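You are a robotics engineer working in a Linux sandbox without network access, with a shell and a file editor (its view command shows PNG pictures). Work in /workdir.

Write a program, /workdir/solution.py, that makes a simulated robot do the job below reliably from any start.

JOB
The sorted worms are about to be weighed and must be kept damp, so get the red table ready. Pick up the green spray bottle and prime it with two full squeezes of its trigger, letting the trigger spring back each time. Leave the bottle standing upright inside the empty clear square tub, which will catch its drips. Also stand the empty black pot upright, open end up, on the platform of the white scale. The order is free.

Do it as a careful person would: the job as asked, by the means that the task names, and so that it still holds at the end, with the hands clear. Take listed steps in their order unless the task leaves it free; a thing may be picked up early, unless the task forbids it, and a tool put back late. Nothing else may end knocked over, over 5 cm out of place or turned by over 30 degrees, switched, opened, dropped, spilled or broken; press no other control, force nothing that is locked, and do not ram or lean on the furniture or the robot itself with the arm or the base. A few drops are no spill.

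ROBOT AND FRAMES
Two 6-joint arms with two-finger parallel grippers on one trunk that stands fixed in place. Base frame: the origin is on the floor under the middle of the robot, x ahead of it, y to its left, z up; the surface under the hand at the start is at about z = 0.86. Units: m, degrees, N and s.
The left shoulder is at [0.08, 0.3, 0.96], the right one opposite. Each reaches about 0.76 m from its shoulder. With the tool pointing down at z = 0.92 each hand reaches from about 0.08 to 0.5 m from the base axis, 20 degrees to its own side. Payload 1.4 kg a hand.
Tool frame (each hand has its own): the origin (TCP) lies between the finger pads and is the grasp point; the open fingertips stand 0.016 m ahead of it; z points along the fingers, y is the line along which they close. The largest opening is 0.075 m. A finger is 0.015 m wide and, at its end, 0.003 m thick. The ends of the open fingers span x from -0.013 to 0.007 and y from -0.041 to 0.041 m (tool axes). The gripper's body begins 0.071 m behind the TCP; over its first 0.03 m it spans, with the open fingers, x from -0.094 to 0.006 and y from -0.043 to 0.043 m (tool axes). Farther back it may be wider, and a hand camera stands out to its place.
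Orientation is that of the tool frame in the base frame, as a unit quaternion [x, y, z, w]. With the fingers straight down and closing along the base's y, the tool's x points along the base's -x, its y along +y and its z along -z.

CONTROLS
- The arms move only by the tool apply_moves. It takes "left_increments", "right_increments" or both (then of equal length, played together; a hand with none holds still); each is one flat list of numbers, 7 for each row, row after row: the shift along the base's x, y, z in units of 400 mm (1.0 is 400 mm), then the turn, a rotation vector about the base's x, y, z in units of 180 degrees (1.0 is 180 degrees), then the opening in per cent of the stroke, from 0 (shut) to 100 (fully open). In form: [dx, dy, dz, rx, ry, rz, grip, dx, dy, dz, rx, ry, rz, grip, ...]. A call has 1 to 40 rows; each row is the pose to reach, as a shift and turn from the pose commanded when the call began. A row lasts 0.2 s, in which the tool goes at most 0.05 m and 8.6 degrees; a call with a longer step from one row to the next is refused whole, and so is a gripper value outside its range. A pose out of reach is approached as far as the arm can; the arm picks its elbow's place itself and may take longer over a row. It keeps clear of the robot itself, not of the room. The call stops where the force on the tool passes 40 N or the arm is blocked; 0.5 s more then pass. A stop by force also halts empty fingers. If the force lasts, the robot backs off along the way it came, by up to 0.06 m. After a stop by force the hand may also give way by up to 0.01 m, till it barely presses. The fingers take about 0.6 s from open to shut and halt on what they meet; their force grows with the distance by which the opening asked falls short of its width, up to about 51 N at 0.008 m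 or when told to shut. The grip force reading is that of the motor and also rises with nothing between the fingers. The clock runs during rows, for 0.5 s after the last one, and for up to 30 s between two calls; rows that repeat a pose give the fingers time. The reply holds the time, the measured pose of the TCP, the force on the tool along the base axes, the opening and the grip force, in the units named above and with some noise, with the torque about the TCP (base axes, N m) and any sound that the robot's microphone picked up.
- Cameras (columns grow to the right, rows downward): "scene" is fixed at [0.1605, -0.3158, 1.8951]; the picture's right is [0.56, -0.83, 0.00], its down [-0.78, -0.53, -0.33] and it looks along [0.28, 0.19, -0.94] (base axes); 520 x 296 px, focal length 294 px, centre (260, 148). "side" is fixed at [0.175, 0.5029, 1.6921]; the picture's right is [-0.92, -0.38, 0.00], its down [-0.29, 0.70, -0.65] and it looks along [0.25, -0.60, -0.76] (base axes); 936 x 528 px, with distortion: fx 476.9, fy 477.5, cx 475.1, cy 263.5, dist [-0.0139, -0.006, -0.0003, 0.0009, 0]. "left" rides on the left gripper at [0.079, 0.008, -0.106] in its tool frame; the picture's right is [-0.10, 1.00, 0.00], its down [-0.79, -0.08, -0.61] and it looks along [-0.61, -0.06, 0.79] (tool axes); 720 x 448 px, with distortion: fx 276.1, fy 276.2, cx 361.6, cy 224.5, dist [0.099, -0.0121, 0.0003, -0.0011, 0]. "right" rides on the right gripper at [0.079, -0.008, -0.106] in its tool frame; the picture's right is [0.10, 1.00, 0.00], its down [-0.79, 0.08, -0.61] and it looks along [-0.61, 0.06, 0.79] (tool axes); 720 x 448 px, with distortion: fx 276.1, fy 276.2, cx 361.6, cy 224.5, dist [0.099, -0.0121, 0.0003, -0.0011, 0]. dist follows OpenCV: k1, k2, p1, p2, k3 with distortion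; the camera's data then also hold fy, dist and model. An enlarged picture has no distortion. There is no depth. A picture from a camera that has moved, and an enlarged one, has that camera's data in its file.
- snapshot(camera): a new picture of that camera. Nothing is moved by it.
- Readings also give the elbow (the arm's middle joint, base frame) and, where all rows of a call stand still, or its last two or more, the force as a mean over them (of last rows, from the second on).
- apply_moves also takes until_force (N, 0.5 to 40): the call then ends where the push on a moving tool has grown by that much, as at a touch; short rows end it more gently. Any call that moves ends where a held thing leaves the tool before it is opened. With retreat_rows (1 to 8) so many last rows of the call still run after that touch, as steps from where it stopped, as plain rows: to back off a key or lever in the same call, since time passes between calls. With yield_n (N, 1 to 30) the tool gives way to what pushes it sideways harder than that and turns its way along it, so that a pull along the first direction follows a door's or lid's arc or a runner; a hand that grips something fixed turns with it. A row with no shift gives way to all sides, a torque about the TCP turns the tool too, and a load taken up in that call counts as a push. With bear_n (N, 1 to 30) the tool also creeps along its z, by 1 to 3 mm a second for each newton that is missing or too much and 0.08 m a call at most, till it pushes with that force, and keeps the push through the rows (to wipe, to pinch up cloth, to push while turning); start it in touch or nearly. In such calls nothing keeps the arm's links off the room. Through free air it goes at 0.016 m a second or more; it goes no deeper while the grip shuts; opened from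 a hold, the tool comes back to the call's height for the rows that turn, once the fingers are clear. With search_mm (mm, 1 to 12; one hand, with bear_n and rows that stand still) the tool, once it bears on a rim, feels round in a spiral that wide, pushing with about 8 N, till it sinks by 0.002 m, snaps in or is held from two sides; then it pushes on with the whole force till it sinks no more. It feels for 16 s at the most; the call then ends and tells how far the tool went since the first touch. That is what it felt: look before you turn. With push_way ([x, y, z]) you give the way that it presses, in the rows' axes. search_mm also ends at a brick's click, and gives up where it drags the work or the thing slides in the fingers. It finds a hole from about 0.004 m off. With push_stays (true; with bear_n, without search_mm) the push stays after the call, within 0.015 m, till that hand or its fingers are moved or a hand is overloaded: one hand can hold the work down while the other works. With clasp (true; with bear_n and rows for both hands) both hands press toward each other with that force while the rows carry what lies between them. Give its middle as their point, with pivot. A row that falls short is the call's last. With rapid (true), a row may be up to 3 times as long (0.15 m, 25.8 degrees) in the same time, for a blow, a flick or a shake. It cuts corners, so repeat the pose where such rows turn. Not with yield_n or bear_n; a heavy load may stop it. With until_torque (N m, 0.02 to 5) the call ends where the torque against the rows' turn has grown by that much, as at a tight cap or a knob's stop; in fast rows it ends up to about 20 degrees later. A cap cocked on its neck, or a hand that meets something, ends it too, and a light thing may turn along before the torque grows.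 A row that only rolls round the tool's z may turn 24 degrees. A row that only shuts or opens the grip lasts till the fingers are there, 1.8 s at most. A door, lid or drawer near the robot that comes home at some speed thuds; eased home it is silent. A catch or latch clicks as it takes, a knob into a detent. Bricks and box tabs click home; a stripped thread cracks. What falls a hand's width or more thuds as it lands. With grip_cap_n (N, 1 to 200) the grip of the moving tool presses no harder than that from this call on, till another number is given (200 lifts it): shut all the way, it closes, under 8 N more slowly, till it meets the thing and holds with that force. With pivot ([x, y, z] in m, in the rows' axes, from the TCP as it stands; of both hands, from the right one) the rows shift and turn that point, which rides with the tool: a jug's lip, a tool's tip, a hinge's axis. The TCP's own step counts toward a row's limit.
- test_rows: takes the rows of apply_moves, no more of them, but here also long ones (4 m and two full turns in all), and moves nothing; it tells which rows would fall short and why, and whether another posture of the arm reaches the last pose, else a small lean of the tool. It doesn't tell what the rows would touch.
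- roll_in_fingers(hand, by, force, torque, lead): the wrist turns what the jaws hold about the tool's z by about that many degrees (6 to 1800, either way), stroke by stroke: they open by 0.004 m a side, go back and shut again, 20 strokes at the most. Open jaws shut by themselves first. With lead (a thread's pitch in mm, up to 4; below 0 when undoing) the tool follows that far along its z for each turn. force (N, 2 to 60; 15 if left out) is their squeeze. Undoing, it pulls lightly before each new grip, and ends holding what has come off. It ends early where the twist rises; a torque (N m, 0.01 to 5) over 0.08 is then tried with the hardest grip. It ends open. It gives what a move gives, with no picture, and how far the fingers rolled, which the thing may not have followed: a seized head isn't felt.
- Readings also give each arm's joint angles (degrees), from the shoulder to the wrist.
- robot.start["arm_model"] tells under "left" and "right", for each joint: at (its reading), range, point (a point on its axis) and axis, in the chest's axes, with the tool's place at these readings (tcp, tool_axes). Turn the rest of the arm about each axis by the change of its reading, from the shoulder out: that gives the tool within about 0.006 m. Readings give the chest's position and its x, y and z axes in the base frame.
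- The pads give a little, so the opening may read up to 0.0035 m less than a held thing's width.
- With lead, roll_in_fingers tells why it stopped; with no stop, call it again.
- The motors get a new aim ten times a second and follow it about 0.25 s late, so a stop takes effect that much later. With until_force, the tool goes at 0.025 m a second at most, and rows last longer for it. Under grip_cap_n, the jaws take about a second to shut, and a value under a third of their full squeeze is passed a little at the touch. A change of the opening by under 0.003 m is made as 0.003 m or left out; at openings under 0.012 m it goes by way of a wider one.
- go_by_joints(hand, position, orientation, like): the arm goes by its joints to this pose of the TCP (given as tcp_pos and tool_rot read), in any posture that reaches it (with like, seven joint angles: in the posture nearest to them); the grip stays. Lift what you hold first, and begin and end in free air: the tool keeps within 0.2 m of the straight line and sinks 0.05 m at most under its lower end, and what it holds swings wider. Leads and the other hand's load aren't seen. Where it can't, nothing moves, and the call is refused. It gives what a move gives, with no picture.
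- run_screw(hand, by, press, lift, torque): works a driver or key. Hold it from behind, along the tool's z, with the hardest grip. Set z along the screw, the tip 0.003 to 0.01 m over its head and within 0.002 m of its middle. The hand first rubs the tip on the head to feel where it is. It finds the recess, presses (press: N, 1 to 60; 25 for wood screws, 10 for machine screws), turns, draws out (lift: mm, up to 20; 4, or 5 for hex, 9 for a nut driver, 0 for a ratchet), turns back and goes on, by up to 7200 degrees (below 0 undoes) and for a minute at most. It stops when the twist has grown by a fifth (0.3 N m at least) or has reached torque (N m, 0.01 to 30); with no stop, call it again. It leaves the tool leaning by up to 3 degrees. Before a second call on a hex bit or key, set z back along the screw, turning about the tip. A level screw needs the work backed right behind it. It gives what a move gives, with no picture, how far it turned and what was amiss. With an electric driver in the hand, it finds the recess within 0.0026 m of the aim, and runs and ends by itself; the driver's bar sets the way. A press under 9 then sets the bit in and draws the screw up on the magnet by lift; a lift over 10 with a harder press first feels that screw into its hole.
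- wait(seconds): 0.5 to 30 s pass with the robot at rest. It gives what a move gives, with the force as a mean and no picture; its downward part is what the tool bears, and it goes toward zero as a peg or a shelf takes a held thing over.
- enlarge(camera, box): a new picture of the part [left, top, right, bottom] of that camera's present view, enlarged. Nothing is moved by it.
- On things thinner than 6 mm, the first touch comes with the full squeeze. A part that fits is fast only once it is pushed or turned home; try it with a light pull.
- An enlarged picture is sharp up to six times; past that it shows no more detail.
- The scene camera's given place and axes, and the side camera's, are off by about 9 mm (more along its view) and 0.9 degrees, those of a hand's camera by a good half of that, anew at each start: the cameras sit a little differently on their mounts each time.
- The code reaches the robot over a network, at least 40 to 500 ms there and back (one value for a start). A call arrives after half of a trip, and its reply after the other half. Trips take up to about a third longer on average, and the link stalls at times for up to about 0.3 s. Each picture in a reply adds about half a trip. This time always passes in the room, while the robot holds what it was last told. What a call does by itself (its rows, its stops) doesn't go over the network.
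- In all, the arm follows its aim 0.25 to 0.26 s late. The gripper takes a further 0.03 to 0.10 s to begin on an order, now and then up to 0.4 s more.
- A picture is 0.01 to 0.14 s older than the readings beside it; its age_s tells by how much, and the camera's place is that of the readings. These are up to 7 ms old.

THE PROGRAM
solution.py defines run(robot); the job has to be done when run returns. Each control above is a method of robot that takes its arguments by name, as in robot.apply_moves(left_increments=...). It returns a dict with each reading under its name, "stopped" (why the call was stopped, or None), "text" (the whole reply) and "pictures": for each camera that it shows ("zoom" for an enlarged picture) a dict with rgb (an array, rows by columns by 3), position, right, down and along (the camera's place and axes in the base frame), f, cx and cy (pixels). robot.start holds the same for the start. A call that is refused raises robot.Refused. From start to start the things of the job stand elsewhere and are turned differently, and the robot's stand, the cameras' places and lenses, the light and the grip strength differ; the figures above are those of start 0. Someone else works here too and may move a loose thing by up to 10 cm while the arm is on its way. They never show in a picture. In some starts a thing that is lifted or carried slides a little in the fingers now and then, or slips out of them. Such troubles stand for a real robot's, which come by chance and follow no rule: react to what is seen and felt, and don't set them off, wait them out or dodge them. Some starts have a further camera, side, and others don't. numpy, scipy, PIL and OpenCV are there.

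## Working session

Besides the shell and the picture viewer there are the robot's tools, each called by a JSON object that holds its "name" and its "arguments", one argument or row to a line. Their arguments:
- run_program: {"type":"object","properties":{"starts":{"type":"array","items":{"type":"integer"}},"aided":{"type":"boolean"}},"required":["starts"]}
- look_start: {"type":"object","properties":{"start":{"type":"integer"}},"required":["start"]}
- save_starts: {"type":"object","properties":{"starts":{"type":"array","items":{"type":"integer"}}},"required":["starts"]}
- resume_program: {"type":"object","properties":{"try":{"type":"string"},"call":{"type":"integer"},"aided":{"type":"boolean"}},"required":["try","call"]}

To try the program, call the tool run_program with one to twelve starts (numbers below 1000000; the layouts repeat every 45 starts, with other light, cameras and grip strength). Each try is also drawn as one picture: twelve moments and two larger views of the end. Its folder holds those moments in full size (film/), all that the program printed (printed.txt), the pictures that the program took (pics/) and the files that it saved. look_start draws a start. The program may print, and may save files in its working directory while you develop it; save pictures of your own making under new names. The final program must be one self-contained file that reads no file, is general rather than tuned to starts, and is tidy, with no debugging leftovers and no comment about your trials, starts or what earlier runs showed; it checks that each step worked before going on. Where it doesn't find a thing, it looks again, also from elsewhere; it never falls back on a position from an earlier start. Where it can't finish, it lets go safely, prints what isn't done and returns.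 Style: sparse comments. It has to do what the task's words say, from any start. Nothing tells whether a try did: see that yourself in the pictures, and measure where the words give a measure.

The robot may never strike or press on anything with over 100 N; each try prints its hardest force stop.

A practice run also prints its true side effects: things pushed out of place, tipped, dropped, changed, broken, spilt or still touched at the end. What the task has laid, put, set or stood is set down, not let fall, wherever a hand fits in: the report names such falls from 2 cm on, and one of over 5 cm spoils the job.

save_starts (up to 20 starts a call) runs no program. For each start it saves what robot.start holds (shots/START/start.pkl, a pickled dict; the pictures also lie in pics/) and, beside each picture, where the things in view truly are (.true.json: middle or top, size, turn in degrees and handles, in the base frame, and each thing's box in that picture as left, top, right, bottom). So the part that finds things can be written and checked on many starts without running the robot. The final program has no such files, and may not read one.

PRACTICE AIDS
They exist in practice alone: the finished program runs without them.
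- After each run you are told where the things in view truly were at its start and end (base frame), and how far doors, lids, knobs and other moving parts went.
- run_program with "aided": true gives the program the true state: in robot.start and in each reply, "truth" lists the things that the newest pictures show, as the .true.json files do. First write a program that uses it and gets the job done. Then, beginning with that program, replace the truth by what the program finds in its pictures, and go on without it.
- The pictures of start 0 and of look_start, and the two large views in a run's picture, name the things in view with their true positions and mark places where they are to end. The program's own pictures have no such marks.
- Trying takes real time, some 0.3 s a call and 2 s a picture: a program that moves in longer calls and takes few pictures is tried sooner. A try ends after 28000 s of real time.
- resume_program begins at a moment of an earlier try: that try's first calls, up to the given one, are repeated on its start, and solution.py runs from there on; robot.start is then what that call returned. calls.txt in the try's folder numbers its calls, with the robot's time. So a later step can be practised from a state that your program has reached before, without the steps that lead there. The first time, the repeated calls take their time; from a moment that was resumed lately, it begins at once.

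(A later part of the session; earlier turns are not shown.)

```bash
cd /workdir && cat src/a_geo.py src/b_vis.py src/c_shapes.py
```

```text
"""Prime the spray bottle, stand it in the tub, and stand the pot on the scale."""
import itertools
from collections import namedtuple
from contextlib import suppress

import cv2
import numpy as np
from numpy.linalg import inv, norm
from scipy.spatial import ConvexHull
from scipy.spatial.transform import Rotation

TABLE = 0.86
UP = np.array([0.0, 0.0, 1.0])


# ---------------------------------------------------------------- geometry

def spin(axis, degrees):
    c, s = np.cos(np.radians(degrees)), np.sin(np.radians(degrees))
    return np.array({'x': [[1, 0, 0], [0, c, -s], [0, s, c]],
                     'y': [[c, 0, s], [0, 1, 0], [-s, 0, c]],
                     'z': [[c, -s, 0], [s, c, 0], [0, 0, 1]]}[axis], float)


def from_rotvec(w):
    return cv2.Rodrigues(np.array(w, float))[0]


def to_rotvec(R):
    return Rotation.from_matrix(R[:3, :3]).as_rotvec()


def frame(p=(0, 0, 0), R=np.eye(3)):
    T = np.eye(4)
    T[:3, :3], T[:3, 3] = R, p
    return T


def standing(x, y, yaw=0.0, z=TABLE):
    return frame((x, y, z), spin('z', yaw))


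def pointing(heading, pitch, roll=0.0):
    """Tool axes with the fingers along a heading, pitched below the horizontal."""
    return spin('z', heading) @ spin('y', 90 + pitch) @ spin('z', roll)


def apply(T, points):
    return np.asarray(points) @ T[:3, :3].T + T[:3, 3]


def shifted(T, by):
    return frame(T[:3, 3] + by, T[:3, :3])


def about(point, R):
    return frame(point - R @ point, R)


def offset(A, B):
    """Shift and turn (radians) that take pose A to pose B."""
    return np.r_[B[:3, 3] - A[:3, 3], to_rotvec(B[:3, :3] @ A[:3, :3].T)]


def moved(T, by):
    return frame(T[:3, 3] + by[:3], from_rotvec(by[3:]) @ T[:3, :3])


def apart(A, B):
    return norm(A[:2, 3] - B[:2, 3])


def bearing(v):
    return np.degrees(np.arctan2(v[1], v[0]))


def tilt(T):
    return np.degrees(np.arccos(np.clip(T[2, 2], -1, 1)))


def wrap(degrees):
    return (degrees + 180) % 360 - 180


def ramp(value, low, high):
    return np.clip((value - low) / (high - low), 0, 1)


# ---------------------------------------------------------------- pictures

ANY, GREEN, ORANGE, WHITE, DARK, WIRE = range(6)


class View:
    """A picture as an undistorted pinhole camera, with a map for each colour."""

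    def __init__(self, picture, pose=None):
        rgb, self.f = np.ascontiguousarray(picture['rgb'][..., :3]), picture['f']
        self.centre = np.array([picture['cx'], picture['cy']]) - 0.5
        self.size = np.array(rgb.shape[1::-1])
        self.valid = np.pad(np.ones(self.size[::-1] - 6, np.uint8), 3)
        if picture.get('dist') is not None:
            lens, ideal = (np.array([[self.f, 0, self.centre[0]], [0, fy, self.centre[1]], [0, 0, 1]])
                           for fy in (picture.get('fy', self.f), self.f))
            maps = cv2.initUndistortRectifyMap(lens, np.array(picture['dist'], float), None, ideal, rgb.shape[1::-1], cv2.CV_32FC2)
            rgb, self.valid = sample(rgb, maps[0]), sample(self.valid, maps[0]) * self.valid
        self.pose = camera_pose(picture) if pose is None else pose
        self.rgb = cv2.GaussianBlur(rgb.astype(np.float32), (0, 0), 0.7)
        r, g, b = cv2.split(self.rgb + 4)
        light, green, blue = np.maximum(r, g), g / r, b / r
        yellow = green - 0.28 - 0.74 * blue
        pale = b / (r + 26)
        ridge = ramp(pale - cv2.morphologyEx(pale, cv2.MORPH_OPEN, np.ones((5, 5))), 0.012, 0.045)
        self.maps = {
            GREEN: ramp(yellow, 0.1, 0.4) * ramp(green, 0.5, 0.9),
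            ORANGE: (np.maximum(ramp(yellow, 0.03, 0.13), ramp(blue, 0.14, 0.07))
                     * ramp(r, 70, 110) * ramp(green, 1.0, 0.8) * ramp(blue, 0.5, 0.3)),
            WHITE: ramp(blue, 0.35, 0.55) * ramp(light, 55, 95) * ramp(yellow, 0.2, 0.1),
            DARK: ramp(light, 120, 50) * ramp(green, 0.28, 0.45),
            WIRE: cv2.dilate(ridge, np.ones((3, 3)))}

    def project(self, points):
        local = (points - self.pose[:3, 3]) @ self.pose[:3, :3]
        return self.centre + self.f * local[..., :2] / np.maximum(local[..., 2:], 0.01)

    def pixel(self, point):
        """The size of a pixel at a point."""
        return max((point - self.pose[:3, 3]) @ self.pose[:3, 2], 0.05) / self.f

    def inside(self, pixels):
        at = np.clip(pixels, 0, self.size - 1).astype(int)
        return self.valid[at[..., 1], at[..., 0]] > 0


def camera_pose(picture):
    axes = np.column_stack([picture[k] for k in ('right', 'down', 'along')])
    return frame(picture['position'], Rotation.from_matrix(axes).as_matrix())


def sample(image, pixels):
    return cv2.remap(image, pixels.astype(np.float32), None, cv2.INTER_LINEAR, borderMode=cv2.BORDER_REPLICATE)


class Shape:
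    """Coloured convex parts and free lines, whose outline can be drawn for any camera."""

    def __init__(self, parts=(), lines=()):
        self.parts = [(np.array(points, float), colour) for points, colour in parts]
        self.lines = [(np.array(points, float), colour) for points, colour in lines]
        self.planes = [np.unique(ConvexHull(points).equations.round(6), axis=0) for points, _ in self.parts]
        points = np.vstack([points for points, _ in self.parts + self.lines])
        self.middle = (points.min(0) + points.max(0)) / 2
        self.radius = norm(points - self.middle, axis=1).max()

    def outline(self, view, T, spacing):
        """Visible outline points (own frame), their outward normals in the picture, and their colours."""
        chains = []
        for points, colour in self.parts:
            hull = cv2.convexHull(view.project(apply(T, points)).astype(np.float32), returnPoints=False)[:, 0]
            chains.append((points[np.r_[hull, hull[0]]], colour))
        found = []
        for index, (chain, colour) in enumerate(chains + self.lines):
            steps = np.diff(view.project(apply(T, chain)), axis=0)
            length = norm(steps, axis=1) + 1e-9
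            ends = np.cumsum(length)
            at = np.arange(min(spacing, ends[-1]) / 2, ends[-1], max(spacing, ends[-1] / 300))
            i = np.searchsorted(ends, at)
            points = chain[i + 1] + (chain[i] - chain[i + 1]) * ((ends[i] - at) / length[i])[:, None]
            normals = steps[i, ::-1] * [1, -1] / length[i, None]
            found.append(np.column_stack([points, normals, np.tile([colour, index], (len(i), 1))]))
        found = np.vstack(found)
        eye = apply(inv(T), view.pose[:3, 3])
        outward = found[:, 3:5] @ view.pose[:3, :2].T @ T[:3, :3]
        rays = found[:, :3] + 0.0008 * outward - eye
        seen = np.ones(len(found), bool)
        for index, planes in enumerate(self.planes):
            slope = rays @ planes[:, :3].T + 1e-12
            t = -(planes[:, :3] @ eye + planes[:, 3]) / slope
            enter, leave = np.where(slope < 0, t, 0).max(1), np.where(slope > 0, t, 9).min(1)
            hides = (enter < 1 - 0.003 / norm(rays, axis=1)) | (found[:, 5] == self.parts[index][1])
            seen &= ~((enter < leave) & hides & (found[:, 6] != index))
        return found[seen, :3], found[seen, 3:5], found[seen, 5].astype(int)


def edge_strength(view, pixels, normals, colours, reach, width):
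    """For each outline point, how much each step along its normal looks like its edge or line."""
    pad = width + 4
    line = pixels[:, None] + np.arange(-reach - pad, reach + pad + 1)[:, None] * normals[:, None]
    along = normals[:, None, ::-1] * [1, -1]
    rgb = sum(sample(view.rgb, line + k * along) for k in (-2, 0, 2)) / 3

    def at(profile, k):
        return profile[:, pad - 1 + k:profile.shape[1] - pad + 1 + k]

    contrast = norm(at(rgb, 1) - at(rgb, -1), axis=2) / (6 + 0.05 * at(rgb, 0).max(2))
    blue = rgb[..., 2] / (rgb[..., 0] + 30)
    ridge = np.maximum(at(blue, 0) - np.maximum(at(blue, width), at(blue, -width)), 0) / 0.025
    contrast = np.where(colours[:, None] == WIRE, ridge, contrast)
    peak = (contrast[:, 1:-1] >= contrast[:, :-2]) & (contrast[:, 1:-1] > contrast[:, 2:])
    strength = contrast ** 2 / (1 + contrast ** 2)
    for colour in set(colours) - {ANY, WIRE}:
        rows = colours == colour
        share = sample(view.maps[colour], line[rows])
        strength[rows] *= 0.2 + 0.8 * at(share, -2) * (1 - 0.7 * at(share, 3))
    return strength[:, 1:-1] * peak * view.inside(at(line, 0))[:, 1:-1]


def fit(shape, views, T, spread, reach, prior=None, pivot=(0, 0, 0)):
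    """Moves a pose until the shape's outline lies on the pictures' edges; gives the pose and its match (0 to 1).

    spread holds the doubt of the prior pose at the shape's pivot, in x, y, z (m) and about them (degrees).
    """
    prior, pivot = T if prior is None else prior, frame(pivot)
    stiffness = np.diag(1 / np.r_[spread[:3], np.radians(spread[3:])] ** 2)
    pixel = min(view.pixel(apply(T, shape.middle)) for view in views)
    blur, last = max(reach / pixel / 2, 1.5), False
    while True:
        span = int(2.5 * blur) + 2
        steps = np.arange(-span, span + 1)
        jacobians, strengths, count = [], [], 0
        for view in views:
            size = view.pixel(apply(T, shape.middle))
            points, normals, colours = shape.outline(view, T, max(2.5, 0.003 / size))
            world = apply(T, points)
            pixels = view.project(world)
            keep = view.inside(pixels)
            count += len(keep)
            if keep.sum() < 8:
                continue
            world, pixels, normals = world[keep], pixels[keep], normals[keep]
            push = np.column_stack([view.f * normals, -((pixels - view.centre) * normals).sum(1)]) @ view.pose[:3, :3].T
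            push /= ((world - view.pose[:3, 3]) @ view.pose[:3, 2])[:, None]
            jacobians.append(np.column_stack([push, np.cross(world - (T @ pivot)[:3, 3], push)]))
            strengths.append(edge_strength(view, pixels, normals, colours[keep], span, int(np.clip(0.004 / size, 2, 8))))
        if not jacobians:
            return T, 0.0
        J, strength = np.vstack(jacobians), np.vstack(strengths)
        change, strayed = np.zeros(6), offset(prior @ pivot, T @ pivot)
        if last:
            match = (strength * np.exp(-steps ** 2 / 8)).max(1).sum() / max(len(J), min(0.4 * count, 80))
            return T, match - 0.003 * strayed @ stiffness @ strayed
        for _ in range(6):
            weights = strength * np.exp(-(steps - (J @ change)[:, None]) ** 2 / (2 * blur ** 2))
            total = weights.sum(1) + 1e-9
            trust = total / (total + 0.15) / (blur ** 2 * 6)
            change = np.linalg.solve(J.T @ (J * trust[:, None]) + stiffness,
                                     J.T @ (trust * (weights @ steps) / total) - stiffness @ strayed)
        T, last, blur = moved(T @ pivot, change) @ inv(pivot), blur < 1.3, max(blur * 0.7, 1.2)


def scan(shape, view, T, shifts, step):
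    """How well the outline parts the picture's colours when the pose is shifted by each of shifts."""
    size = view.pixel(apply(T, shape.middle))
    points, normals, colours = shape.outline(view, T, max(2.5, 0.008 / size))
    pixels = view.project(apply(T, points) + shifts[:, None])
    seen = view.inside(pixels) & (colours != ANY)
    across, scores = normals * max(1.5, 0.5 * step / size), np.zeros(pixels.shape[:2])
    for colour in set(colours) - {ANY}:
        pick, image = colours == colour, view.maps[colour]
        at, side = pixels[:, pick], across[pick]
        if colour == WIRE:
            scores[:, pick] = sample(image, at) - (sample(image, at - 3 * side) + sample(image, at + 3 * side)) / 2
        else:
            scores[:, pick] = sample(image, at - side) - sample(image, at + side)
    return (scores * seen).sum(1) / np.maximum(seen.sum(1), min(0.6 * len(points), 45) + 1)


def grid(half, step, heights=(0.0,)):
    line = np.arange(-half, half + 1e-6, step)
    return np.array(list(itertools.product(line, line, heights)))


def likely_places(shape, view, low, high, z, yaws, count):
    """The best few upright poses within a rectangle of the table."""
    found, shifts = [], grid(0.06, 0.008)
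    for x, y in itertools.product(*(np.arange(a + 0.06, b + 0.06, 0.12) for a, b in zip(low, high))):
        if (np.abs(view.project(apply(standing(x, y, 0, z), shape.middle)) - view.size / 2) < view.size / 2 + 30).all():
            for yaw in yaws:
                scores = scan(shape, view, standing(x, y, yaw, z), shifts, 0.008)
                found.append((scores.max(), shifted(standing(x, y, yaw, z), shifts[scores.argmax()])))
    places = []
    for score, T in sorted(found, key=lambda item: -item[0]):
        if len(places) < count and score > 0.04 and all(apart(T, other) > 0.04 for other in places):
            places.append(T)
    return places


def best_fit(shape, views, starts, *how):
    return max((fit(shape, views, T, *how) for T in starts), key=lambda item: item[1])


def turned(T, degrees):
    return T @ frame(R=spin('z', degrees))


def on_level(view, shape, T, z):
    """Slides a pose along the line of sight until its base is at height z."""
    ray = apply(T, shape.middle) - view.pose[:3, 3]
    return standing(*(T[:3, 3] + ray * (z - T[2, 3]) / ray[2])[:2], bearing(T[:, 0]), z)


# ---------------------------------------------------------------- the things

def ring(z, half_x, half_y=None, power=2.0, count=32):
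    a = np.linspace(0, 2 * np.pi, count, endpoint=False)
    x, y = (np.sign(w) * np.abs(w) ** (2 / power) for w in (np.cos(a), np.sin(a)))
    return np.column_stack([half_x * x, (half_y or half_x) * y, np.full(count, z)])


def rounded(z, half_x, half_y, radius, centre=(0, 0)):
    a = np.radians([90 * corner + 22.5 * k for corner in range(4) for k in range(5)])
    signs = np.repeat([[1, 1], [-1, 1], [-1, -1], [1, -1]], 5, axis=0)
    flat = signs * [half_x - radius, half_y - radius] + radius * np.column_stack([np.cos(a), np.sin(a)])
    return np.column_stack([flat + centre, np.full(20, z)])


def slab(profile, half):
    """A side profile of (x, z) in mm, given a thickness."""
    return np.array([[x, side * half, z] for x, z in profile for side in (-1, 1)]) / 1000


def stack(*layers):
    return np.vstack(layers)


def closed(loop):
    return np.vstack([loop, loop[:1]])


# The bottle's origin is under its neck, with the nozzle along +x.
BOTTLE = Shape([
    (stack(ring(0.003, 0.0376, 0.0244, 2.9), ring(0.008, 0.040, 0.0244, 2.9), ring(0.077, 0.040, 0.0244, 2.9),
           ring(0.0877, 0.0376, 0.023, 2.6), ring(0.1337, 0.0146)), GREEN),
    (stack(ring(0.125, 0.0132, count=16), ring(0.1616, 0.0132, count=16)), GREEN),
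    (stack(ring(0.1616, 0.0163), ring(0.18, 0.0163)), ORANGE),
    (stack(ring(0.18, 0.011, count=16), ring(0.193, 0.011, count=16)), ORANGE),
    (slab([(44, 203.3), (43, 223.4), (-22.4, 220), (-31.5, 213.4), (-15.7, 191.8), (12.2, 194)], 11.3), WHITE),
    (slab([(-31.5, 213.4), (-39.4, 184.4), (-33.3, 180.8), (-15.7, 191.8)], 11.2), WHITE),
    (slab([(44, 205.8), (57.6, 205.8), (57.6, 220.6), (44, 220.6)], 7.4), ORANGE),
    (slab([(40.2, 201), (31.3, 201), (39.8, 173.3), (46.7, 173.3)], 6.3), ORANGE),
    (slab([(39.8, 173.3), (46.7, 173.3), (43.5, 155), (38.6, 155)], 6.3), ORANGE)])

POT_HEIGHT, POT_RADIUS = 0.1523, 0.0648
POT = Shape([(stack(ring(0.0, 0.0494, count=48), ring(0.1417, 0.0601, count=48)), DARK),
             (stack(ring(0.1417, POT_RADIUS, count=48), ring(POT_HEIGHT, POT_RADIUS, count=48)), DARK)])
POT_CLOSE = Shape(POT.parts, [(closed(ring(z, POT_RADIUS, count=48)), ANY) for z in (0.1417, POT_HEIGHT)])

# The scale's origin is under the middle of its body, with the keys toward -y.
PLATFORM = np.array([0.0, 0.023, 0.029])
SCALE = Shape([(stack(*(rounded(z, 0.1043, 0.096, 0.0066) for z in (0.0075, 0.0195))), WHITE),
               (stack(*(rounded(z, 0.1015, 0.0693, 0.0035, PLATFORM[:2]) for z in (0.0195, PLATFORM[2]))), WHITE)],
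              [(closed(ring(0.023, 0.010) + [x, -0.0683, 0]), ANY) for x in (-0.0802, 0.0802)]
              + [(closed(rounded(0.0225, 0.0338, 0.0146, 0.001, (0, -0.0702))), ANY)])

TUB_HEIGHT, TUB_FLOOR = 0.079, 0.004
TUB = Shape(lines=[(closed(rounded(0.0774, 0.0934, 0.0934, 0.031)), WIRE),
                   (closed(rounded(0.0026, 0.076, 0.076, 0.0244)), WIRE)])

# The open left gripper's outline as its camera sees it, in mm of the tool frame; the right one is its mirror image.
FINGER_OUTLINE = (
    [(-44.8, -37.5, -37.1), (-17.5, -37.5, 3.5), (-5.4, -37.5, 16.4), (4.7, -37.5, 16.3), (6.8, -39.1, 14.2),
     (7.1, -43.6, -12.7), (7.7, -60.3, -54.4), (7.7, -60.4, -62.2), (-25.0, -60.0, -62.5)],
    [(-27.0, 61.4, -69.1), (5.3, 61.3, -69.1), (7.5, 59.4, -50.2), (7.5, 44.1, -13.4), (6.8, 39.7, 13.7),
     (5.9, 37.5, 14.9), (-4.0, 37.5, 15.0), (-15.2, 37.5, 3.0), (-35.0, 37.6, -28.5)],
    [(8.5, 34.9, -64.2), (7.8, 4.9, -64.0)])
```

```bash
cd /workdir && cat src/d_arm.py src/e_plan.py
```

```text
# ---------------------------------------------------------------- the arms

class Setback(Exception):
    """A step did not work out and has to be planned anew."""


# Spheres (x, y, z, radius) in the tool frame: wrist motor, camera and its rod, rail, open fingers.
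HAND_BALLS = np.array(
    [[-0.044, 0, -0.125, 0.04], [0.079, 0, -0.115, 0.022], [0.04, 0, -0.115, 0.012], [0.01, 0, -0.115, 0.012]]
    + [[x, y, -0.083, 0.03] for x in (-0.018, -0.07) for y in (-0.035, 0.035)]
    + [[x, side * 0.037, z, r] for side in (-1, 1)
       for x, z, r in ((-0.003, 0.005, 0.012), (-0.012, -0.018, 0.021), (-0.022, -0.045, 0.03))])
NO_BALLS = np.zeros((0, 4))
STROKE = 0.075
GIVE = np.degrees(1 / np.array([80, 80, 10]))  # degrees per N m of shoulder, elbow and wrist


def placed(T, balls):
    return np.column_stack([apply(T, balls[:, :3]), balls[:, 3]])


def clearance(balls, blocks):
    """The least gap between spheres and upright blocks (pose, half x, half y, rounding, height)."""
    gaps = [1.0]
    for T, half_x, half_y, rounding, height in blocks:
        local = apply(inv(T), balls[:, :3])
        flat = norm(np.maximum(np.abs(local[:, :2]) - [half_x, half_y], 0), axis=1) - rounding
        above = local[:, 2] - height
        outside = np.hypot(np.maximum(flat, 0), np.maximum(above, 0)) + np.minimum(np.maximum(flat, above), 0)
        gaps.append((outside - balls[:, 3]).min())
    return min(gaps)


def spacing(a, b):
    return (norm(a[:, None, :3] - b[:, :3], axis=2) - a[:, None, 3] - b[:, 3]).min(initial=1.0)


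def heading_of(T):
    return bearing(T[:, 1]) - 90


def backed(T, distance):
    """The pose drawn back level, against its heading."""
    return shifted(T, -distance * spin('z', heading_of(T))[:, 0])


class Arm:
    """One arm: its kinematics, its moves and its camera."""

    def __init__(self, robot, hand):
        self.robot, self.hand, self.side = robot, hand, 1 if hand == 'left' else -1
        start = robot.start
        model, chest = start['arm_model'][hand], frame(start['chest position'], np.array(start['chest axes']).T)
        points, tcp, axes = apply(chest, model['point']), apply(chest, model['tcp']), np.array(model['tool_axes'])
        wrist = points[6] + axes[2] * ((points[5] - points[6]) @ axes[2])
        upper, fore = points[3] - points[1], points[4] - points[3]
        self.base = np.r_[points[0, :2], points[1, 2]]
        self.shoulder = norm(points[1, :2] - points[0, :2])
        self.links = np.array([norm(upper), norm(fore), norm(wrist - points[4])])
        self.tool = axes @ (tcp - wrist)
        bend = np.degrees(np.arccos(upper @ fore / norm(upper) / norm(fore))) - model['at'][3]
        spans = np.array(model['range'])
        self.limits = np.array([[-140, 140], spans[1], [0, spans[3, 1] + bend], spans[4] - bend, spans[5] - 90, spans[6]])
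        self.read(start)
        self.aim = self.goal = self.pose
        self.grip, self.trim, self.at_work = 100, np.zeros(6), None
        self.unload()
        self.mount, self.mount_error = inv(self.pose) @ camera_pose(start['pictures'][hand]), np.eye(4)
        self.home = self.parked(80)

    def read(self, reply):
        self.pose = frame(reply[self.hand + '_tcp_pos'], Rotation.from_quat(reply[self.hand + '_tool_rot']).as_matrix())
        self.opening, self.force = reply[self.hand + '_opening'], np.array(reply[self.hand + '_ft_force'])

    def joints(self, T):
        """The joint angles for a pose, and the room left to the nearest limit (degrees, or mm of reach)."""
        upper, fore, last = self.links
        wrist = apply(T, -self.tool) - self.base
        swing = bearing(wrist)
        along = spin('z', -swing) @ T[:3, 2]
        yaw, lean = np.arcsin(np.clip(along[1], -1, 1)), np.arctan2(along[0], along[2])
        lean += 2 * np.pi * (lean < -1)
        out, up = norm(wrist[:2]) - self.shoulder - last * np.sin(lean), wrist[2] - last * np.cos(lean)
        stretch = np.hypot(out, up)
        elbow = np.arccos(np.clip((stretch ** 2 - upper ** 2 - fore ** 2) / (2 * upper * fore), -1, 1))
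        lift = np.arctan2(out, up) - np.arctan2(fore * np.sin(elbow), upper + fore * np.cos(elbow))
        q = np.r_[swing, np.degrees([lift, elbow, lean - lift - elbow, yaw]), 0]
        q[5] = bearing((spin('z', swing) @ spin('y', np.degrees(lean)) @ spin('x', -q[4])).T @ T[:3, 0])
        room = np.minimum(q - self.limits[:, 0], self.limits[:, 1] - q)
        room[2] = min((upper + fore - stretch) * 1000, self.limits[2, 1] - q[2])
        return q, room.min()

    def skeleton(self, q):
        """Shoulder, elbow and the two wrist joints."""
        leans = np.radians(np.cumsum(q[1:4]))
        steps = np.column_stack([np.sin(leans), np.zeros(3), np.cos(leans)]) * self.links[:, None]
        return np.cumsum(np.vstack([[self.shoulder, 0, 0], steps]), axis=0) @ spin('z', q[0]).T + self.base

    def room(self, *poses):
        return min(self.joints(T)[1] for T in poses)

    def within_reach(self, T):
        """The nearest pose that the joints allow."""
        q, room = self.joints(T)
        if room >= 1.5:
            return T
        if q[2] < 15:
            inward = self.base - self.skeleton(q)[2]
            for _ in range(150):
                T = shifted(T, 0.001 * inward / norm(inward))
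                q = self.joints(T)[0]
                if q[2] > 9:
                    break
        return self.tool_at(q)

    def tool_at(self, q):
        q = np.clip(q, self.limits[:, 0] + 1.5, self.limits[:, 1] - 1.5)
        R = spin('z', q[0]) @ spin('y', q[1:4].sum()) @ spin('x', -q[4]) @ spin('z', q[5])
        return frame(self.skeleton(q)[3] + R @ self.tool, R)

    def braced(self, T, weight):
        """The aim from which the soft joints sag to a pose under a weight."""
        T = self.within_reach(T)
        q = self.joints(T)[0]
        q[1:4] -= weight * GIVE * ((T[:3, 3] - self.skeleton(q)[:3]) @ spin('z', q[0])[:, 0])
        return self.tool_at(q)

    def parked(self, swing):
        return frame(self.base + spin('z', swing * self.side) @ [0.32, 0, 0.18], pointing(swing * self.side, 30))

    def balls(self, T):
        q = self.joints(T)[0]
        bones = self.skeleton(q)
        links = [bones[i] + (bones[i + 1] - bones[i]) * t
                 for i, shares in enumerate(((0.2, 0.45, 0.7), (0, 0.25, 0.5, 0.75), (0, 1))) for t in shares]
        motor = bones[3] + 0.06 * spin('z', q[0]) @ spin('y', q[1:4].sum() - 90) @ UP
        return np.vstack([np.column_stack([links + [motor], np.full(10, 0.045)]), placed(T, HAND_BALLS)])

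    def gap(self, T, blocks, load=NO_BALLS):
        """The least gap of the arm and a load to the blocks, the table and the lamps overhead."""
        balls = np.vstack([self.balls(T), placed(T, load)])
        overhead = np.hypot(np.maximum(0.55 - balls[:, 0], 0), np.maximum(1.36 - balls[:, 2], 0)) - balls[:, 3]
        return min((balls[:, 2] - balls[:, 3]).min() - TABLE, overhead.min(), clearance(balls, blocks))

    def play(self, poses, step=0.012, weight=None):
        """Eases through poses by about step a row, bracing by and by for another weight if one is given."""
        marks, gain = [self.goal] + poses, 0 if weight is None else weight - self.weight
        changes = [offset(A, B) for A, B in zip(marks, marks[1:])]
        lengths = np.cumsum([0] + [max(norm(change[:3]), 0.28 * norm(change[3:])) + 1e-6 for change in changes])
        count = int(max(lengths[-1] / step, 1.5 * abs(gain))) + 1
        speeds = np.convolve(np.ones(count), np.ones(min(count + 1, 5 if len(self.load) else 3)))
        rows = [self.aim]
        for share in np.cumsum(speeds) / speeds.sum():
            at = np.interp(share * lengths[-1], lengths, range(len(marks)))
            i = min(int(at), len(changes) - 1)
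            T = moved(moved(marks[i], changes[i] * (at - i)), self.trim)
            start, change = rows[-1], offset(rows[-1], self.braced(T, self.weight + share * gain))
            parts = int(max(norm(change[:3]) / 0.045, np.degrees(norm(change[3:])) / 8)) + 1
            rows += [moved(start, change * (k + 1) / parts) for k in range(parts)]
        self.goal, self.weight = poses[-1], self.weight + gain
        for first in range(1, len(rows), 40):
            self.send(rows[first:first + 40])

    def send(self, rows):
        numbers = [[*(offset(self.aim, T) / np.repeat([0.4, np.pi], 3)), self.grip] for T in rows]
        reply = self.robot.apply_moves(**{self.hand + '_increments': np.ravel(numbers).tolist()})
        self.read(reply)
        LOG(self, rows, reply)
        self.aim = rows[-1]
        if reply['stopped']:
            if 'left the tool' in reply['stopped']:
                self.unload()
            self.regain()
            raise Setback(reply['stopped'])
        return reply

    def unload(self):
        self.load, self.weight = NO_BALLS, 0.0

    def regain(self):
        """A stop leaves the robot's aim unknown, so it is set anew."""
        self.goal, self.trim, self.aim = self.pose, np.zeros(6), self.braced(self.pose, self.weight)
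        with suppress(self.robot.Refused):
            self.read(self.robot.go_by_joints(hand=self.hand, position=self.aim[:3, 3].tolist(),
                                              orientation=Rotation.from_matrix(self.aim[:3, :3]).as_quat().tolist()))

        self.grip = 100 * opening / STROKE
        return self.send([self.aim] * 3)

    def settle(self, T, within=0.002):
        """Goes straight to a pose and trims the aim until the readings agree with it; gives the distance left."""
        self.play([T])
        for _ in range(8):
            error = offset(self.pose, T)
            trim = self.trim + error * np.repeat([0.9, 0.6], 3)
            if norm(error[:3]) < within and np.degrees(norm(error[3:])) < 1.5 or norm(trim[:3]) > 0.035:
                break
            self.trim = trim
            self.play([T])
        return norm(offset(self.pose, T)[:3])

    def arc(self, A, B):
        """Poses from A to B that swing about the arm's base and turn about the vertical."""
        ends = []
        for T in (A, B):
            v = T[:3, 3] - self.base
            ends.append(np.array([norm(v[:2]), bearing(v), v[2], bearing(v) + wrap(heading_of(T) - bearing(v))]))
        rest = spin('z', -ends[0][3]) @ A[:3, :3]
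        change = to_rotvec(spin('z', -ends[1][3]) @ B[:3, :3] @ rest.T)
        dr, db, dz, dh = ends[1] - ends[0]
        length = norm([dr, np.radians(db) * max(ends[0][0], ends[1][0]), dz])
        count = int(max(length, 0.28 * np.hypot(np.radians(dh), norm(change))) / 0.025) + 1
        poses = []
        for t in np.arange(1, count + 1) / count:
            radius, swing, height, heading = ends[0] + (ends[1] - ends[0]) * t
            poses.append(frame(self.base + spin('z', swing) @ [radius, 0, height], spin('z', heading) @ from_rotvec(change * t) @ rest))
        return poses

    def raised(self, T, z, inward):
        """The pose lifted to a height and drawn in toward the base, as far as it takes to reach it."""
        out = (T[:3, 3] - self.base) * [1, 1, 0]
        for pull in np.arange(inward, norm(out) - 0.24, 0.02).tolist() + [norm(out) - 0.3]:
            via = shifted(T, max(z - T[2, 3], 0) * UP - pull * out / norm(out))
            if self.room(via) > 3:
                return via
        return shifted(T, max(z - T[2, 3], 0) * UP)

    def route(self, goal, blocks, others=NO_BALLS):
        """The clearest of a few ways to a pose."""
        best = np.inf, None
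        ends = [self.gap(T, blocks, self.load) for T in (self.goal, goal)]
        for z, inward in [(0, 0)] + list(itertools.product((1.06, 1.12, 1.17, 1.22, 1.26), (0, 0.1))):
            marks = [self.goal] + [self.raised(T, z, inward) for T in (self.goal, goal) if z] + [goal]
            path = [self.within_reach(T) for A, B in zip(marks, marks[1:]) for T in self.arc(A, B)]
            gaps = np.array([min(self.gap(T, blocks, self.load), spacing(self.balls(T), others)) for T in path])
            jumps = np.abs(np.diff([self.joints(T)[0] for T in [self.goal] + path], axis=0)).max()
            cost = (np.maximum(0.05 - gaps, 0) ** 2).sum() + 2e-5 * len(path) + 1e-3 * max(jumps - 15, 0)
            if gaps.min() > min(0.005, min(ends) - 0.004) and cost < best[0]:
                best = cost, path
            if best[0] <= 2e-5 * len(path):
                break
        return best[1]

    def travel(self, goal, blocks, others=NO_BALLS):
        path = self.route(goal, blocks, others)
        if path is None:
            raise Setback(f'the {self.hand} arm has no clear way')
        self.trim = np.zeros(6)
        self.play(path + [goal], 0.022 if len(self.load) else 0.035)

    def rise(self, blocks):
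        """Lifts the hand from among the things along the clearest way."""
        def way(drift):
            marks = [self.goal]
            for z in np.arange(self.goal[2, 3] + 0.03, 1.13, 0.03):
                spot = self.goal[:3, 3] + drift * min(z - self.goal[2, 3], 0.1) + (z - self.goal[2, 3]) * UP
                across = np.cross(UP, spot - self.base)
                leaning = (frame(spot, from_rotvec(-lean * across / norm(across)) @ self.goal[:3, :3]) for lean in np.arange(0, 1.4, 0.05))
                marks.append(next((T for T in leaning if self.room(T) > 3), marks[-1]))
            return marks[1:] or marks

        drifts = [np.zeros(3)] + [slope * spin('z', a)[:, 0] for slope in (0.2, 0.45) for a in range(0, 360, 45)]
        path = min(map(way, drifts), key=lambda poses: sum(max(0.04 - self.gap(T, blocks), 0) ** 2 for T in poses))
        self.play(path, 0.025)

    def lift(self, weight, height):
        """Takes up a thing of about this weight, and learns from the sag how heavy it is."""
        top = shifted(self.goal, height * UP)
        self.play([shifted(self.goal, 0.012 * UP)], 0.006, weight)
        self.play([top], 0.008)
        for _ in range(3):
            short = self.within_reach(top)[2, 3] - self.pose[2, 3]
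            DBG('lift', self.weight, offset(top, self.pose)[:3] * 1000, np.degrees(offset(top, self.pose)[3:]), self.opening)
            if abs(short) < 0.016:
                break
            self.play([top], weight=np.clip(self.weight + short / 0.016, 0, 9))

    def lower(self, T):
        """Brings the load down from just above a pose until its support has taken the weight."""
        self.play([T], 0.005)
        self.play([shifted(T, -0.006 * UP)], 0.005, 0.0)
        for _ in range(6):
            DBG('lower', (self.goal[2, 3] - T[2, 3]) * 1000, offset(T, self.pose)[:3] * 1000, np.degrees(offset(T, self.pose)[3:]), self.force)
            if self.pose[2, 3] - self.goal[2, 3] > 0.014:
                break
            self.play([shifted(self.goal, -0.008 * UP)], 0.005)
        self.play([self.pose])

    def look(self):
        reply = self.robot.snapshot(camera=self.hand)
        LOG(self, None, reply)
        picture = reply['pictures'][self.hand]
        self.pose = camera_pose(picture) @ inv(self.mount)
        view = View(picture, camera_pose(picture) @ self.mount_error)
        view.maps[WHITE][:] = 0.7  # against the room's walls, white tells nothing
        return view

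    def calibrate(self):
        """Finds from the outline of its open fingers how the camera really sits."""
        views = [View(self.robot.start['pictures'][self.hand]), self.look()]
        for view in views:
            view.pose = np.eye(4)
        fingers = Shape(lines=[(apply(inv(self.mount), np.array(line) * [1, self.side, 1] / 1000), ANY) for line in FINGER_OUTLINE])
        starts = [frame(shift) for shift in grid(0.007, 0.007, (-0.012, 0, 0.012))]
        T, match = best_fit(fingers, views, starts, (0.004, 0.004, 0.008, 0.4, 0.4, 0.4), 0.006, np.eye(4))
        DBG('calibrate', self.hand, match, T[:3, 3] * 1000)
        if match > 0.4:
            self.mount_error = inv(T)


# ---------------------------------------------------------------- planning

# yaws and turns: the headings tried in a search and in a fit; match: the least that counts as seen;
# blocks (x, half x, half y, rounding, height) stand for it as an obstacle, balls when it is carried.
Thing = namedtuple('Thing', 'shape yaws turns match weight blocks balls')
THINGS = {
    'bottle': Thing(BOTTLE, range(0, 360, 90), range(0, 360, 45), 0.36, 6.0,
                    [(0, 0.016, 0, 0.026, 0.135), (0.009, 0.036, 0, 0.014, 0.224)],
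                    np.array([[x, 0, z, 0.026] for x in (-0.016, 0.016) for z in (0.024, 0.07)] + [[0.03, 0, 0.19, 0.03]])),
    'pot': Thing(POT, [0], [0], 0.33, 1.0, [(0, 0, 0, POT_RADIUS, POT_HEIGHT)],
                 np.array([[*p, 0.02] for z, r in ((0.018, 0.033), (0.08, 0.038), (0.14, 0.046)) for p in ring(z, r, count=8)])),
    'scale': Thing(SCALE, range(0, 90, 10), range(0, 360, 90), 0.45, None, [(0, 0.105, 0.096, 0, 0.03)], NO_BALLS),
    'tub': Thing(TUB, range(0, 90, 10), [0], 0.4, None, [(0, 0.064, 0.064, 0.032, TUB_HEIGHT)], NO_BALLS)}

# pose: the tool in the thing's frame; near and far: (back, up) of the places to look from; width: the opening when it holds.
Grasp = namedtuple('Grasp', 'pose opening cost near far width')


def head_grasps(angle):
    """The bottle's head by its sides, from behind (0) or from the front (180)."""
    for pitch, cost in ((15, 0), (25, 0.2), (6, 0.5)) if angle == 0 else ((15, 0.3), (25, 0.2), (5, 0.5)):
        pose = frame((0.002 if angle == 0 else 0.01, 0, 0.205), pointing(angle, pitch))
        yield Grasp(pose, STROKE, cost, (0.075, 0.005), (0.14, 0.02), (0.015, 0.03))


def neck_grasps():
    """The bottle's neck, from the sides where the fingers pass the trigger and the head's tail."""
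    for angle in (*range(-110, 111, 10), 160, 170, 180, 190, 200):
        opening = STROKE if angle > 150 or abs(angle) < 50 else 0.052 if abs(angle) < 95 else 0.044
        for pitch in (0, -9):
            pose = frame((0, 0, 0.143), pointing(angle, pitch)) @ frame((0, 0, -0.005))
            cost = 0.7 + 0.8 * (abs(angle) == 110 or angle in (160, 200)) + 0.3 * (pitch == 0 and abs(angle) < 70)
            yield Grasp(pose, opening, cost, (0.075, 0), (0.14, 0.04), (0.018, 0.037))


def rim_grasps():
    """The pot's rim, one finger inside and one outside."""
    for pitch, cost in ((45, 0), (32, 0.1), (22, 0.4), (16, 1.0)):
        depth = 0.02 if pitch > 20 else 0.016
        for angle, side in itertools.product(range(0, 360, 15), (-1, 1)):
            tip = frame((0.012, side * 0.06, POT_HEIGHT - depth), spin('x', -6 * side) @ pointing(0, pitch))
            yield Grasp(frame(R=spin('z', angle)) @ tip @ frame((-0.006, 0, -0.016)), 0.05, cost, (0.015, 0.04), (0.08, 0.07), (0.0015, 0.02))


HOLDS = list(head_grasps(0))
GRASPS = {'bottle': HOLDS + list(head_grasps(180)) + list(neck_grasps()), 'pot': list(rim_grasps())}


def stand_off(T, by):
    return shifted(backed(T, by[0]), by[1] * UP)


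def obstacles(where, *but):
    return [(T @ frame((x, 0, 0)), *size) for name, T in where.items() if name not in but for x, *size in THINGS[name].blocks]


def strain(arm, T, grasp, blocks):
    """The cost of taking or leaving a thing with the tool at T: infinite where that is out of reach or too tight."""
    if abs(wrap(heading_of(T) - bearing(T[:3, 3] - arm.base))) > 75 or arm.room(T) < 2:
        return np.inf
    poses = T, stand_off(T, grasp.near)
    room, gap = arm.room(*poses), min(arm.gap(P, blocks) for P in poses)
    if room < 2 or gap < 0.008:
        return np.inf
    return 3 * ramp(room, 14, 2) ** 2 + 3 * ramp(gap, 0.045, 0.008) ** 2


def ways_to_take(arms, where, name, grasps):
    """(cost, arm, grasp) for each possible grasp, cheapest first."""
    blocks = obstacles(where, name)
    ways = [(grasp.cost + strain(arm, where[name] @ grasp.pose, grasp, blocks), arm, grasp) for arm in arms for grasp in grasps]
    return sorted((way for way in ways if way[0] < np.inf), key=lambda way: way[0])


def best_place(arm, grasp, held, targets, blocks, limit=np.inf):
    """The cheapest (cost, target) of the (cost, target) given, for a thing that lies at held in the tool frame."""
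    best, tool = (limit, None), inv(held)
    for cost, target in targets:
        if cost >= best[0]:
            break
        cost += strain(arm, target @ tool, grasp, blocks)
        if cost < best[0]:
            best = cost, target
    return best


def best_transfer(arms, where, name, targets):
    """The cheapest (cost, arm, grasp) that brings a thing to one of the targets."""
    best, blocks = (np.inf, None, None), obstacles(where, name)
    for cost, arm, grasp in ways_to_take(arms, where, name, GRASPS[name]):
        more, target = best_place(arm, grasp, inv(grasp.pose), targets, blocks, best[0] - cost)
        if target is not None:
            best = cost + more, arm, grasp
    return best


def by_cost(targets):
    return sorted(targets, key=lambda target: target[0])


def tub_targets(where):
    x, y = where['tub'][:2, 3]
    return [(0, standing(x, y, yaw, TABLE + TUB_FLOOR)) for yaw in range(-90, 91, 10)]


def platform_targets(where):
    """Poses for the pot; for a far scale it may be set on its near edge, leaning a little toward the robot."""
    targets = []
    for x, y, lean in itertools.product((0, -0.02, 0.02, -0.035, 0.035), (0, -0.008, 0.008), (0, 5, 10)):
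        spot = apply(where['scale'], PLATFORM + [x, y, 0])
        leaning = about(spot - [0.049, 0, 0], spin('y', -lean))
        targets += [(100 * abs(y) + 40 * abs(x) + 0.2 * lean, leaning @ standing(*spot[:2], yaw, spot[2])) for yaw in range(0, 360, 15)]
    return by_cost(targets)


def free_spots(where, name, bare):
    """(cost, x, y) of places on the table with room for a thing; bare tells how clear a place looks."""
    blocks, radius = obstacles(where, name), 0.045 if name == 'bottle' else POT_RADIUS
    spots = [*itertools.product(np.arange(0.48, 0.77, 0.04), np.arange(-0.36, 0.45, 0.04)), where[name][:2, 3]]
    for x, y in spots:
        gap = clearance(np.array([[x, y, TABLE, radius]]), blocks)
        if gap > 0.015:
            yield 2.5 * ramp(gap, 0.07, 0.015) ** 2 + 6 * (1 - bare(x, y)) + 2 * norm(where[name][:2, 3] - [x, y]), x, y


def turning_targets(right, where, bare):
    """Places for the bottle, cheapest where the right hand can then take its head from behind."""
    targets, blocks = [], obstacles(where, 'bottle')
    for cost, x, y in by_cost(free_spots(where, 'bottle', bare))[:40]:
        out = np.array([x, y]) - right.base[:2]
        for off in range(-170, 181, 10):
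            T = standing(x, y, bearing(out) + off)
            ready = min(hold.cost + strain(right, T @ hold.pose, hold, blocks) for hold in HOLDS) + (off / 60) ** 2
            targets.append((cost + min(ready, 5 + abs(off) / 20 + 20 * max(norm(out) - 0.62, 0)), T))
    return by_cost(targets)


def staging_targets(arms, where, bare):
    """Places for the pot from which a hand that reaches the scale can take it."""
    goal = apply(where['scale'], PLATFORM)
    arm = min(arms, key=lambda arm: norm(goal - arm.base))
    return by_cost((cost + 15 * abs(norm(arm.base[:2] - [x, y]) - 0.55), standing(x, y, yaw))
                   for cost, x, y in by_cost(free_spots(where, 'pot', bare))[:60] for yaw in range(0, 360, 15))


def pinch_grasp(pitch):
    """One finger before the trigger and one behind the collar; its width is that with the trigger pressed home."""
    return Grasp(frame((0.015, 0.006, 0.152), pointing(-90, pitch)), STROKE, 0, (0.07, 0), (0.1, 0), (0.043, 0.054))


def priming_place(left, right, held, where):
    """A pose for the held bottle that both hands reach, and the left hand's pitch."""
    blocks, best = obstacles(where, 'bottle'), (np.inf, None, None)
    places = itertools.product(np.arange(0.42, 0.7, 0.04), np.arange(-0.24, 0.21, 0.04), range(10, 81, 10), (0.04, 0.08, 0.12, 0.16), (-6, 0))
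    for cost, x, y, yaw, lift, pitch in sorted((12 * p[3] + 2 * norm(where['bottle'][:2, 3] - p[:2]) + 0.1 * (p[4] == 0), *p) for p in places):
        if cost >= best[0]:
            break
        T = standing(x, y, yaw, TABLE + lift)
        hold, pinch = T @ inv(held), T @ pinch_grasp(pitch).pose
        if right.room(hold) < 5 or left.room(pinch, backed(pinch, 0.1)) < 5:
            continue
        cost += 2 * ramp(min(right.room(hold), left.room(pinch, backed(pinch, 0.1))), 22, 5) ** 2
        if cost < best[0]:
            gap = min(right.gap(hold, blocks), left.gap(pinch, blocks), left.gap(backed(pinch, 0.1), blocks))
            cost += 4 * ramp(gap, 0.055, 0.015) ** 2 + (clearance(np.array([[x, y, TABLE, 0.045]]), blocks) < 0.01)
            if gap > 0.015 and cost < best[0]:
                best = cost, T, pitch
    return best
```

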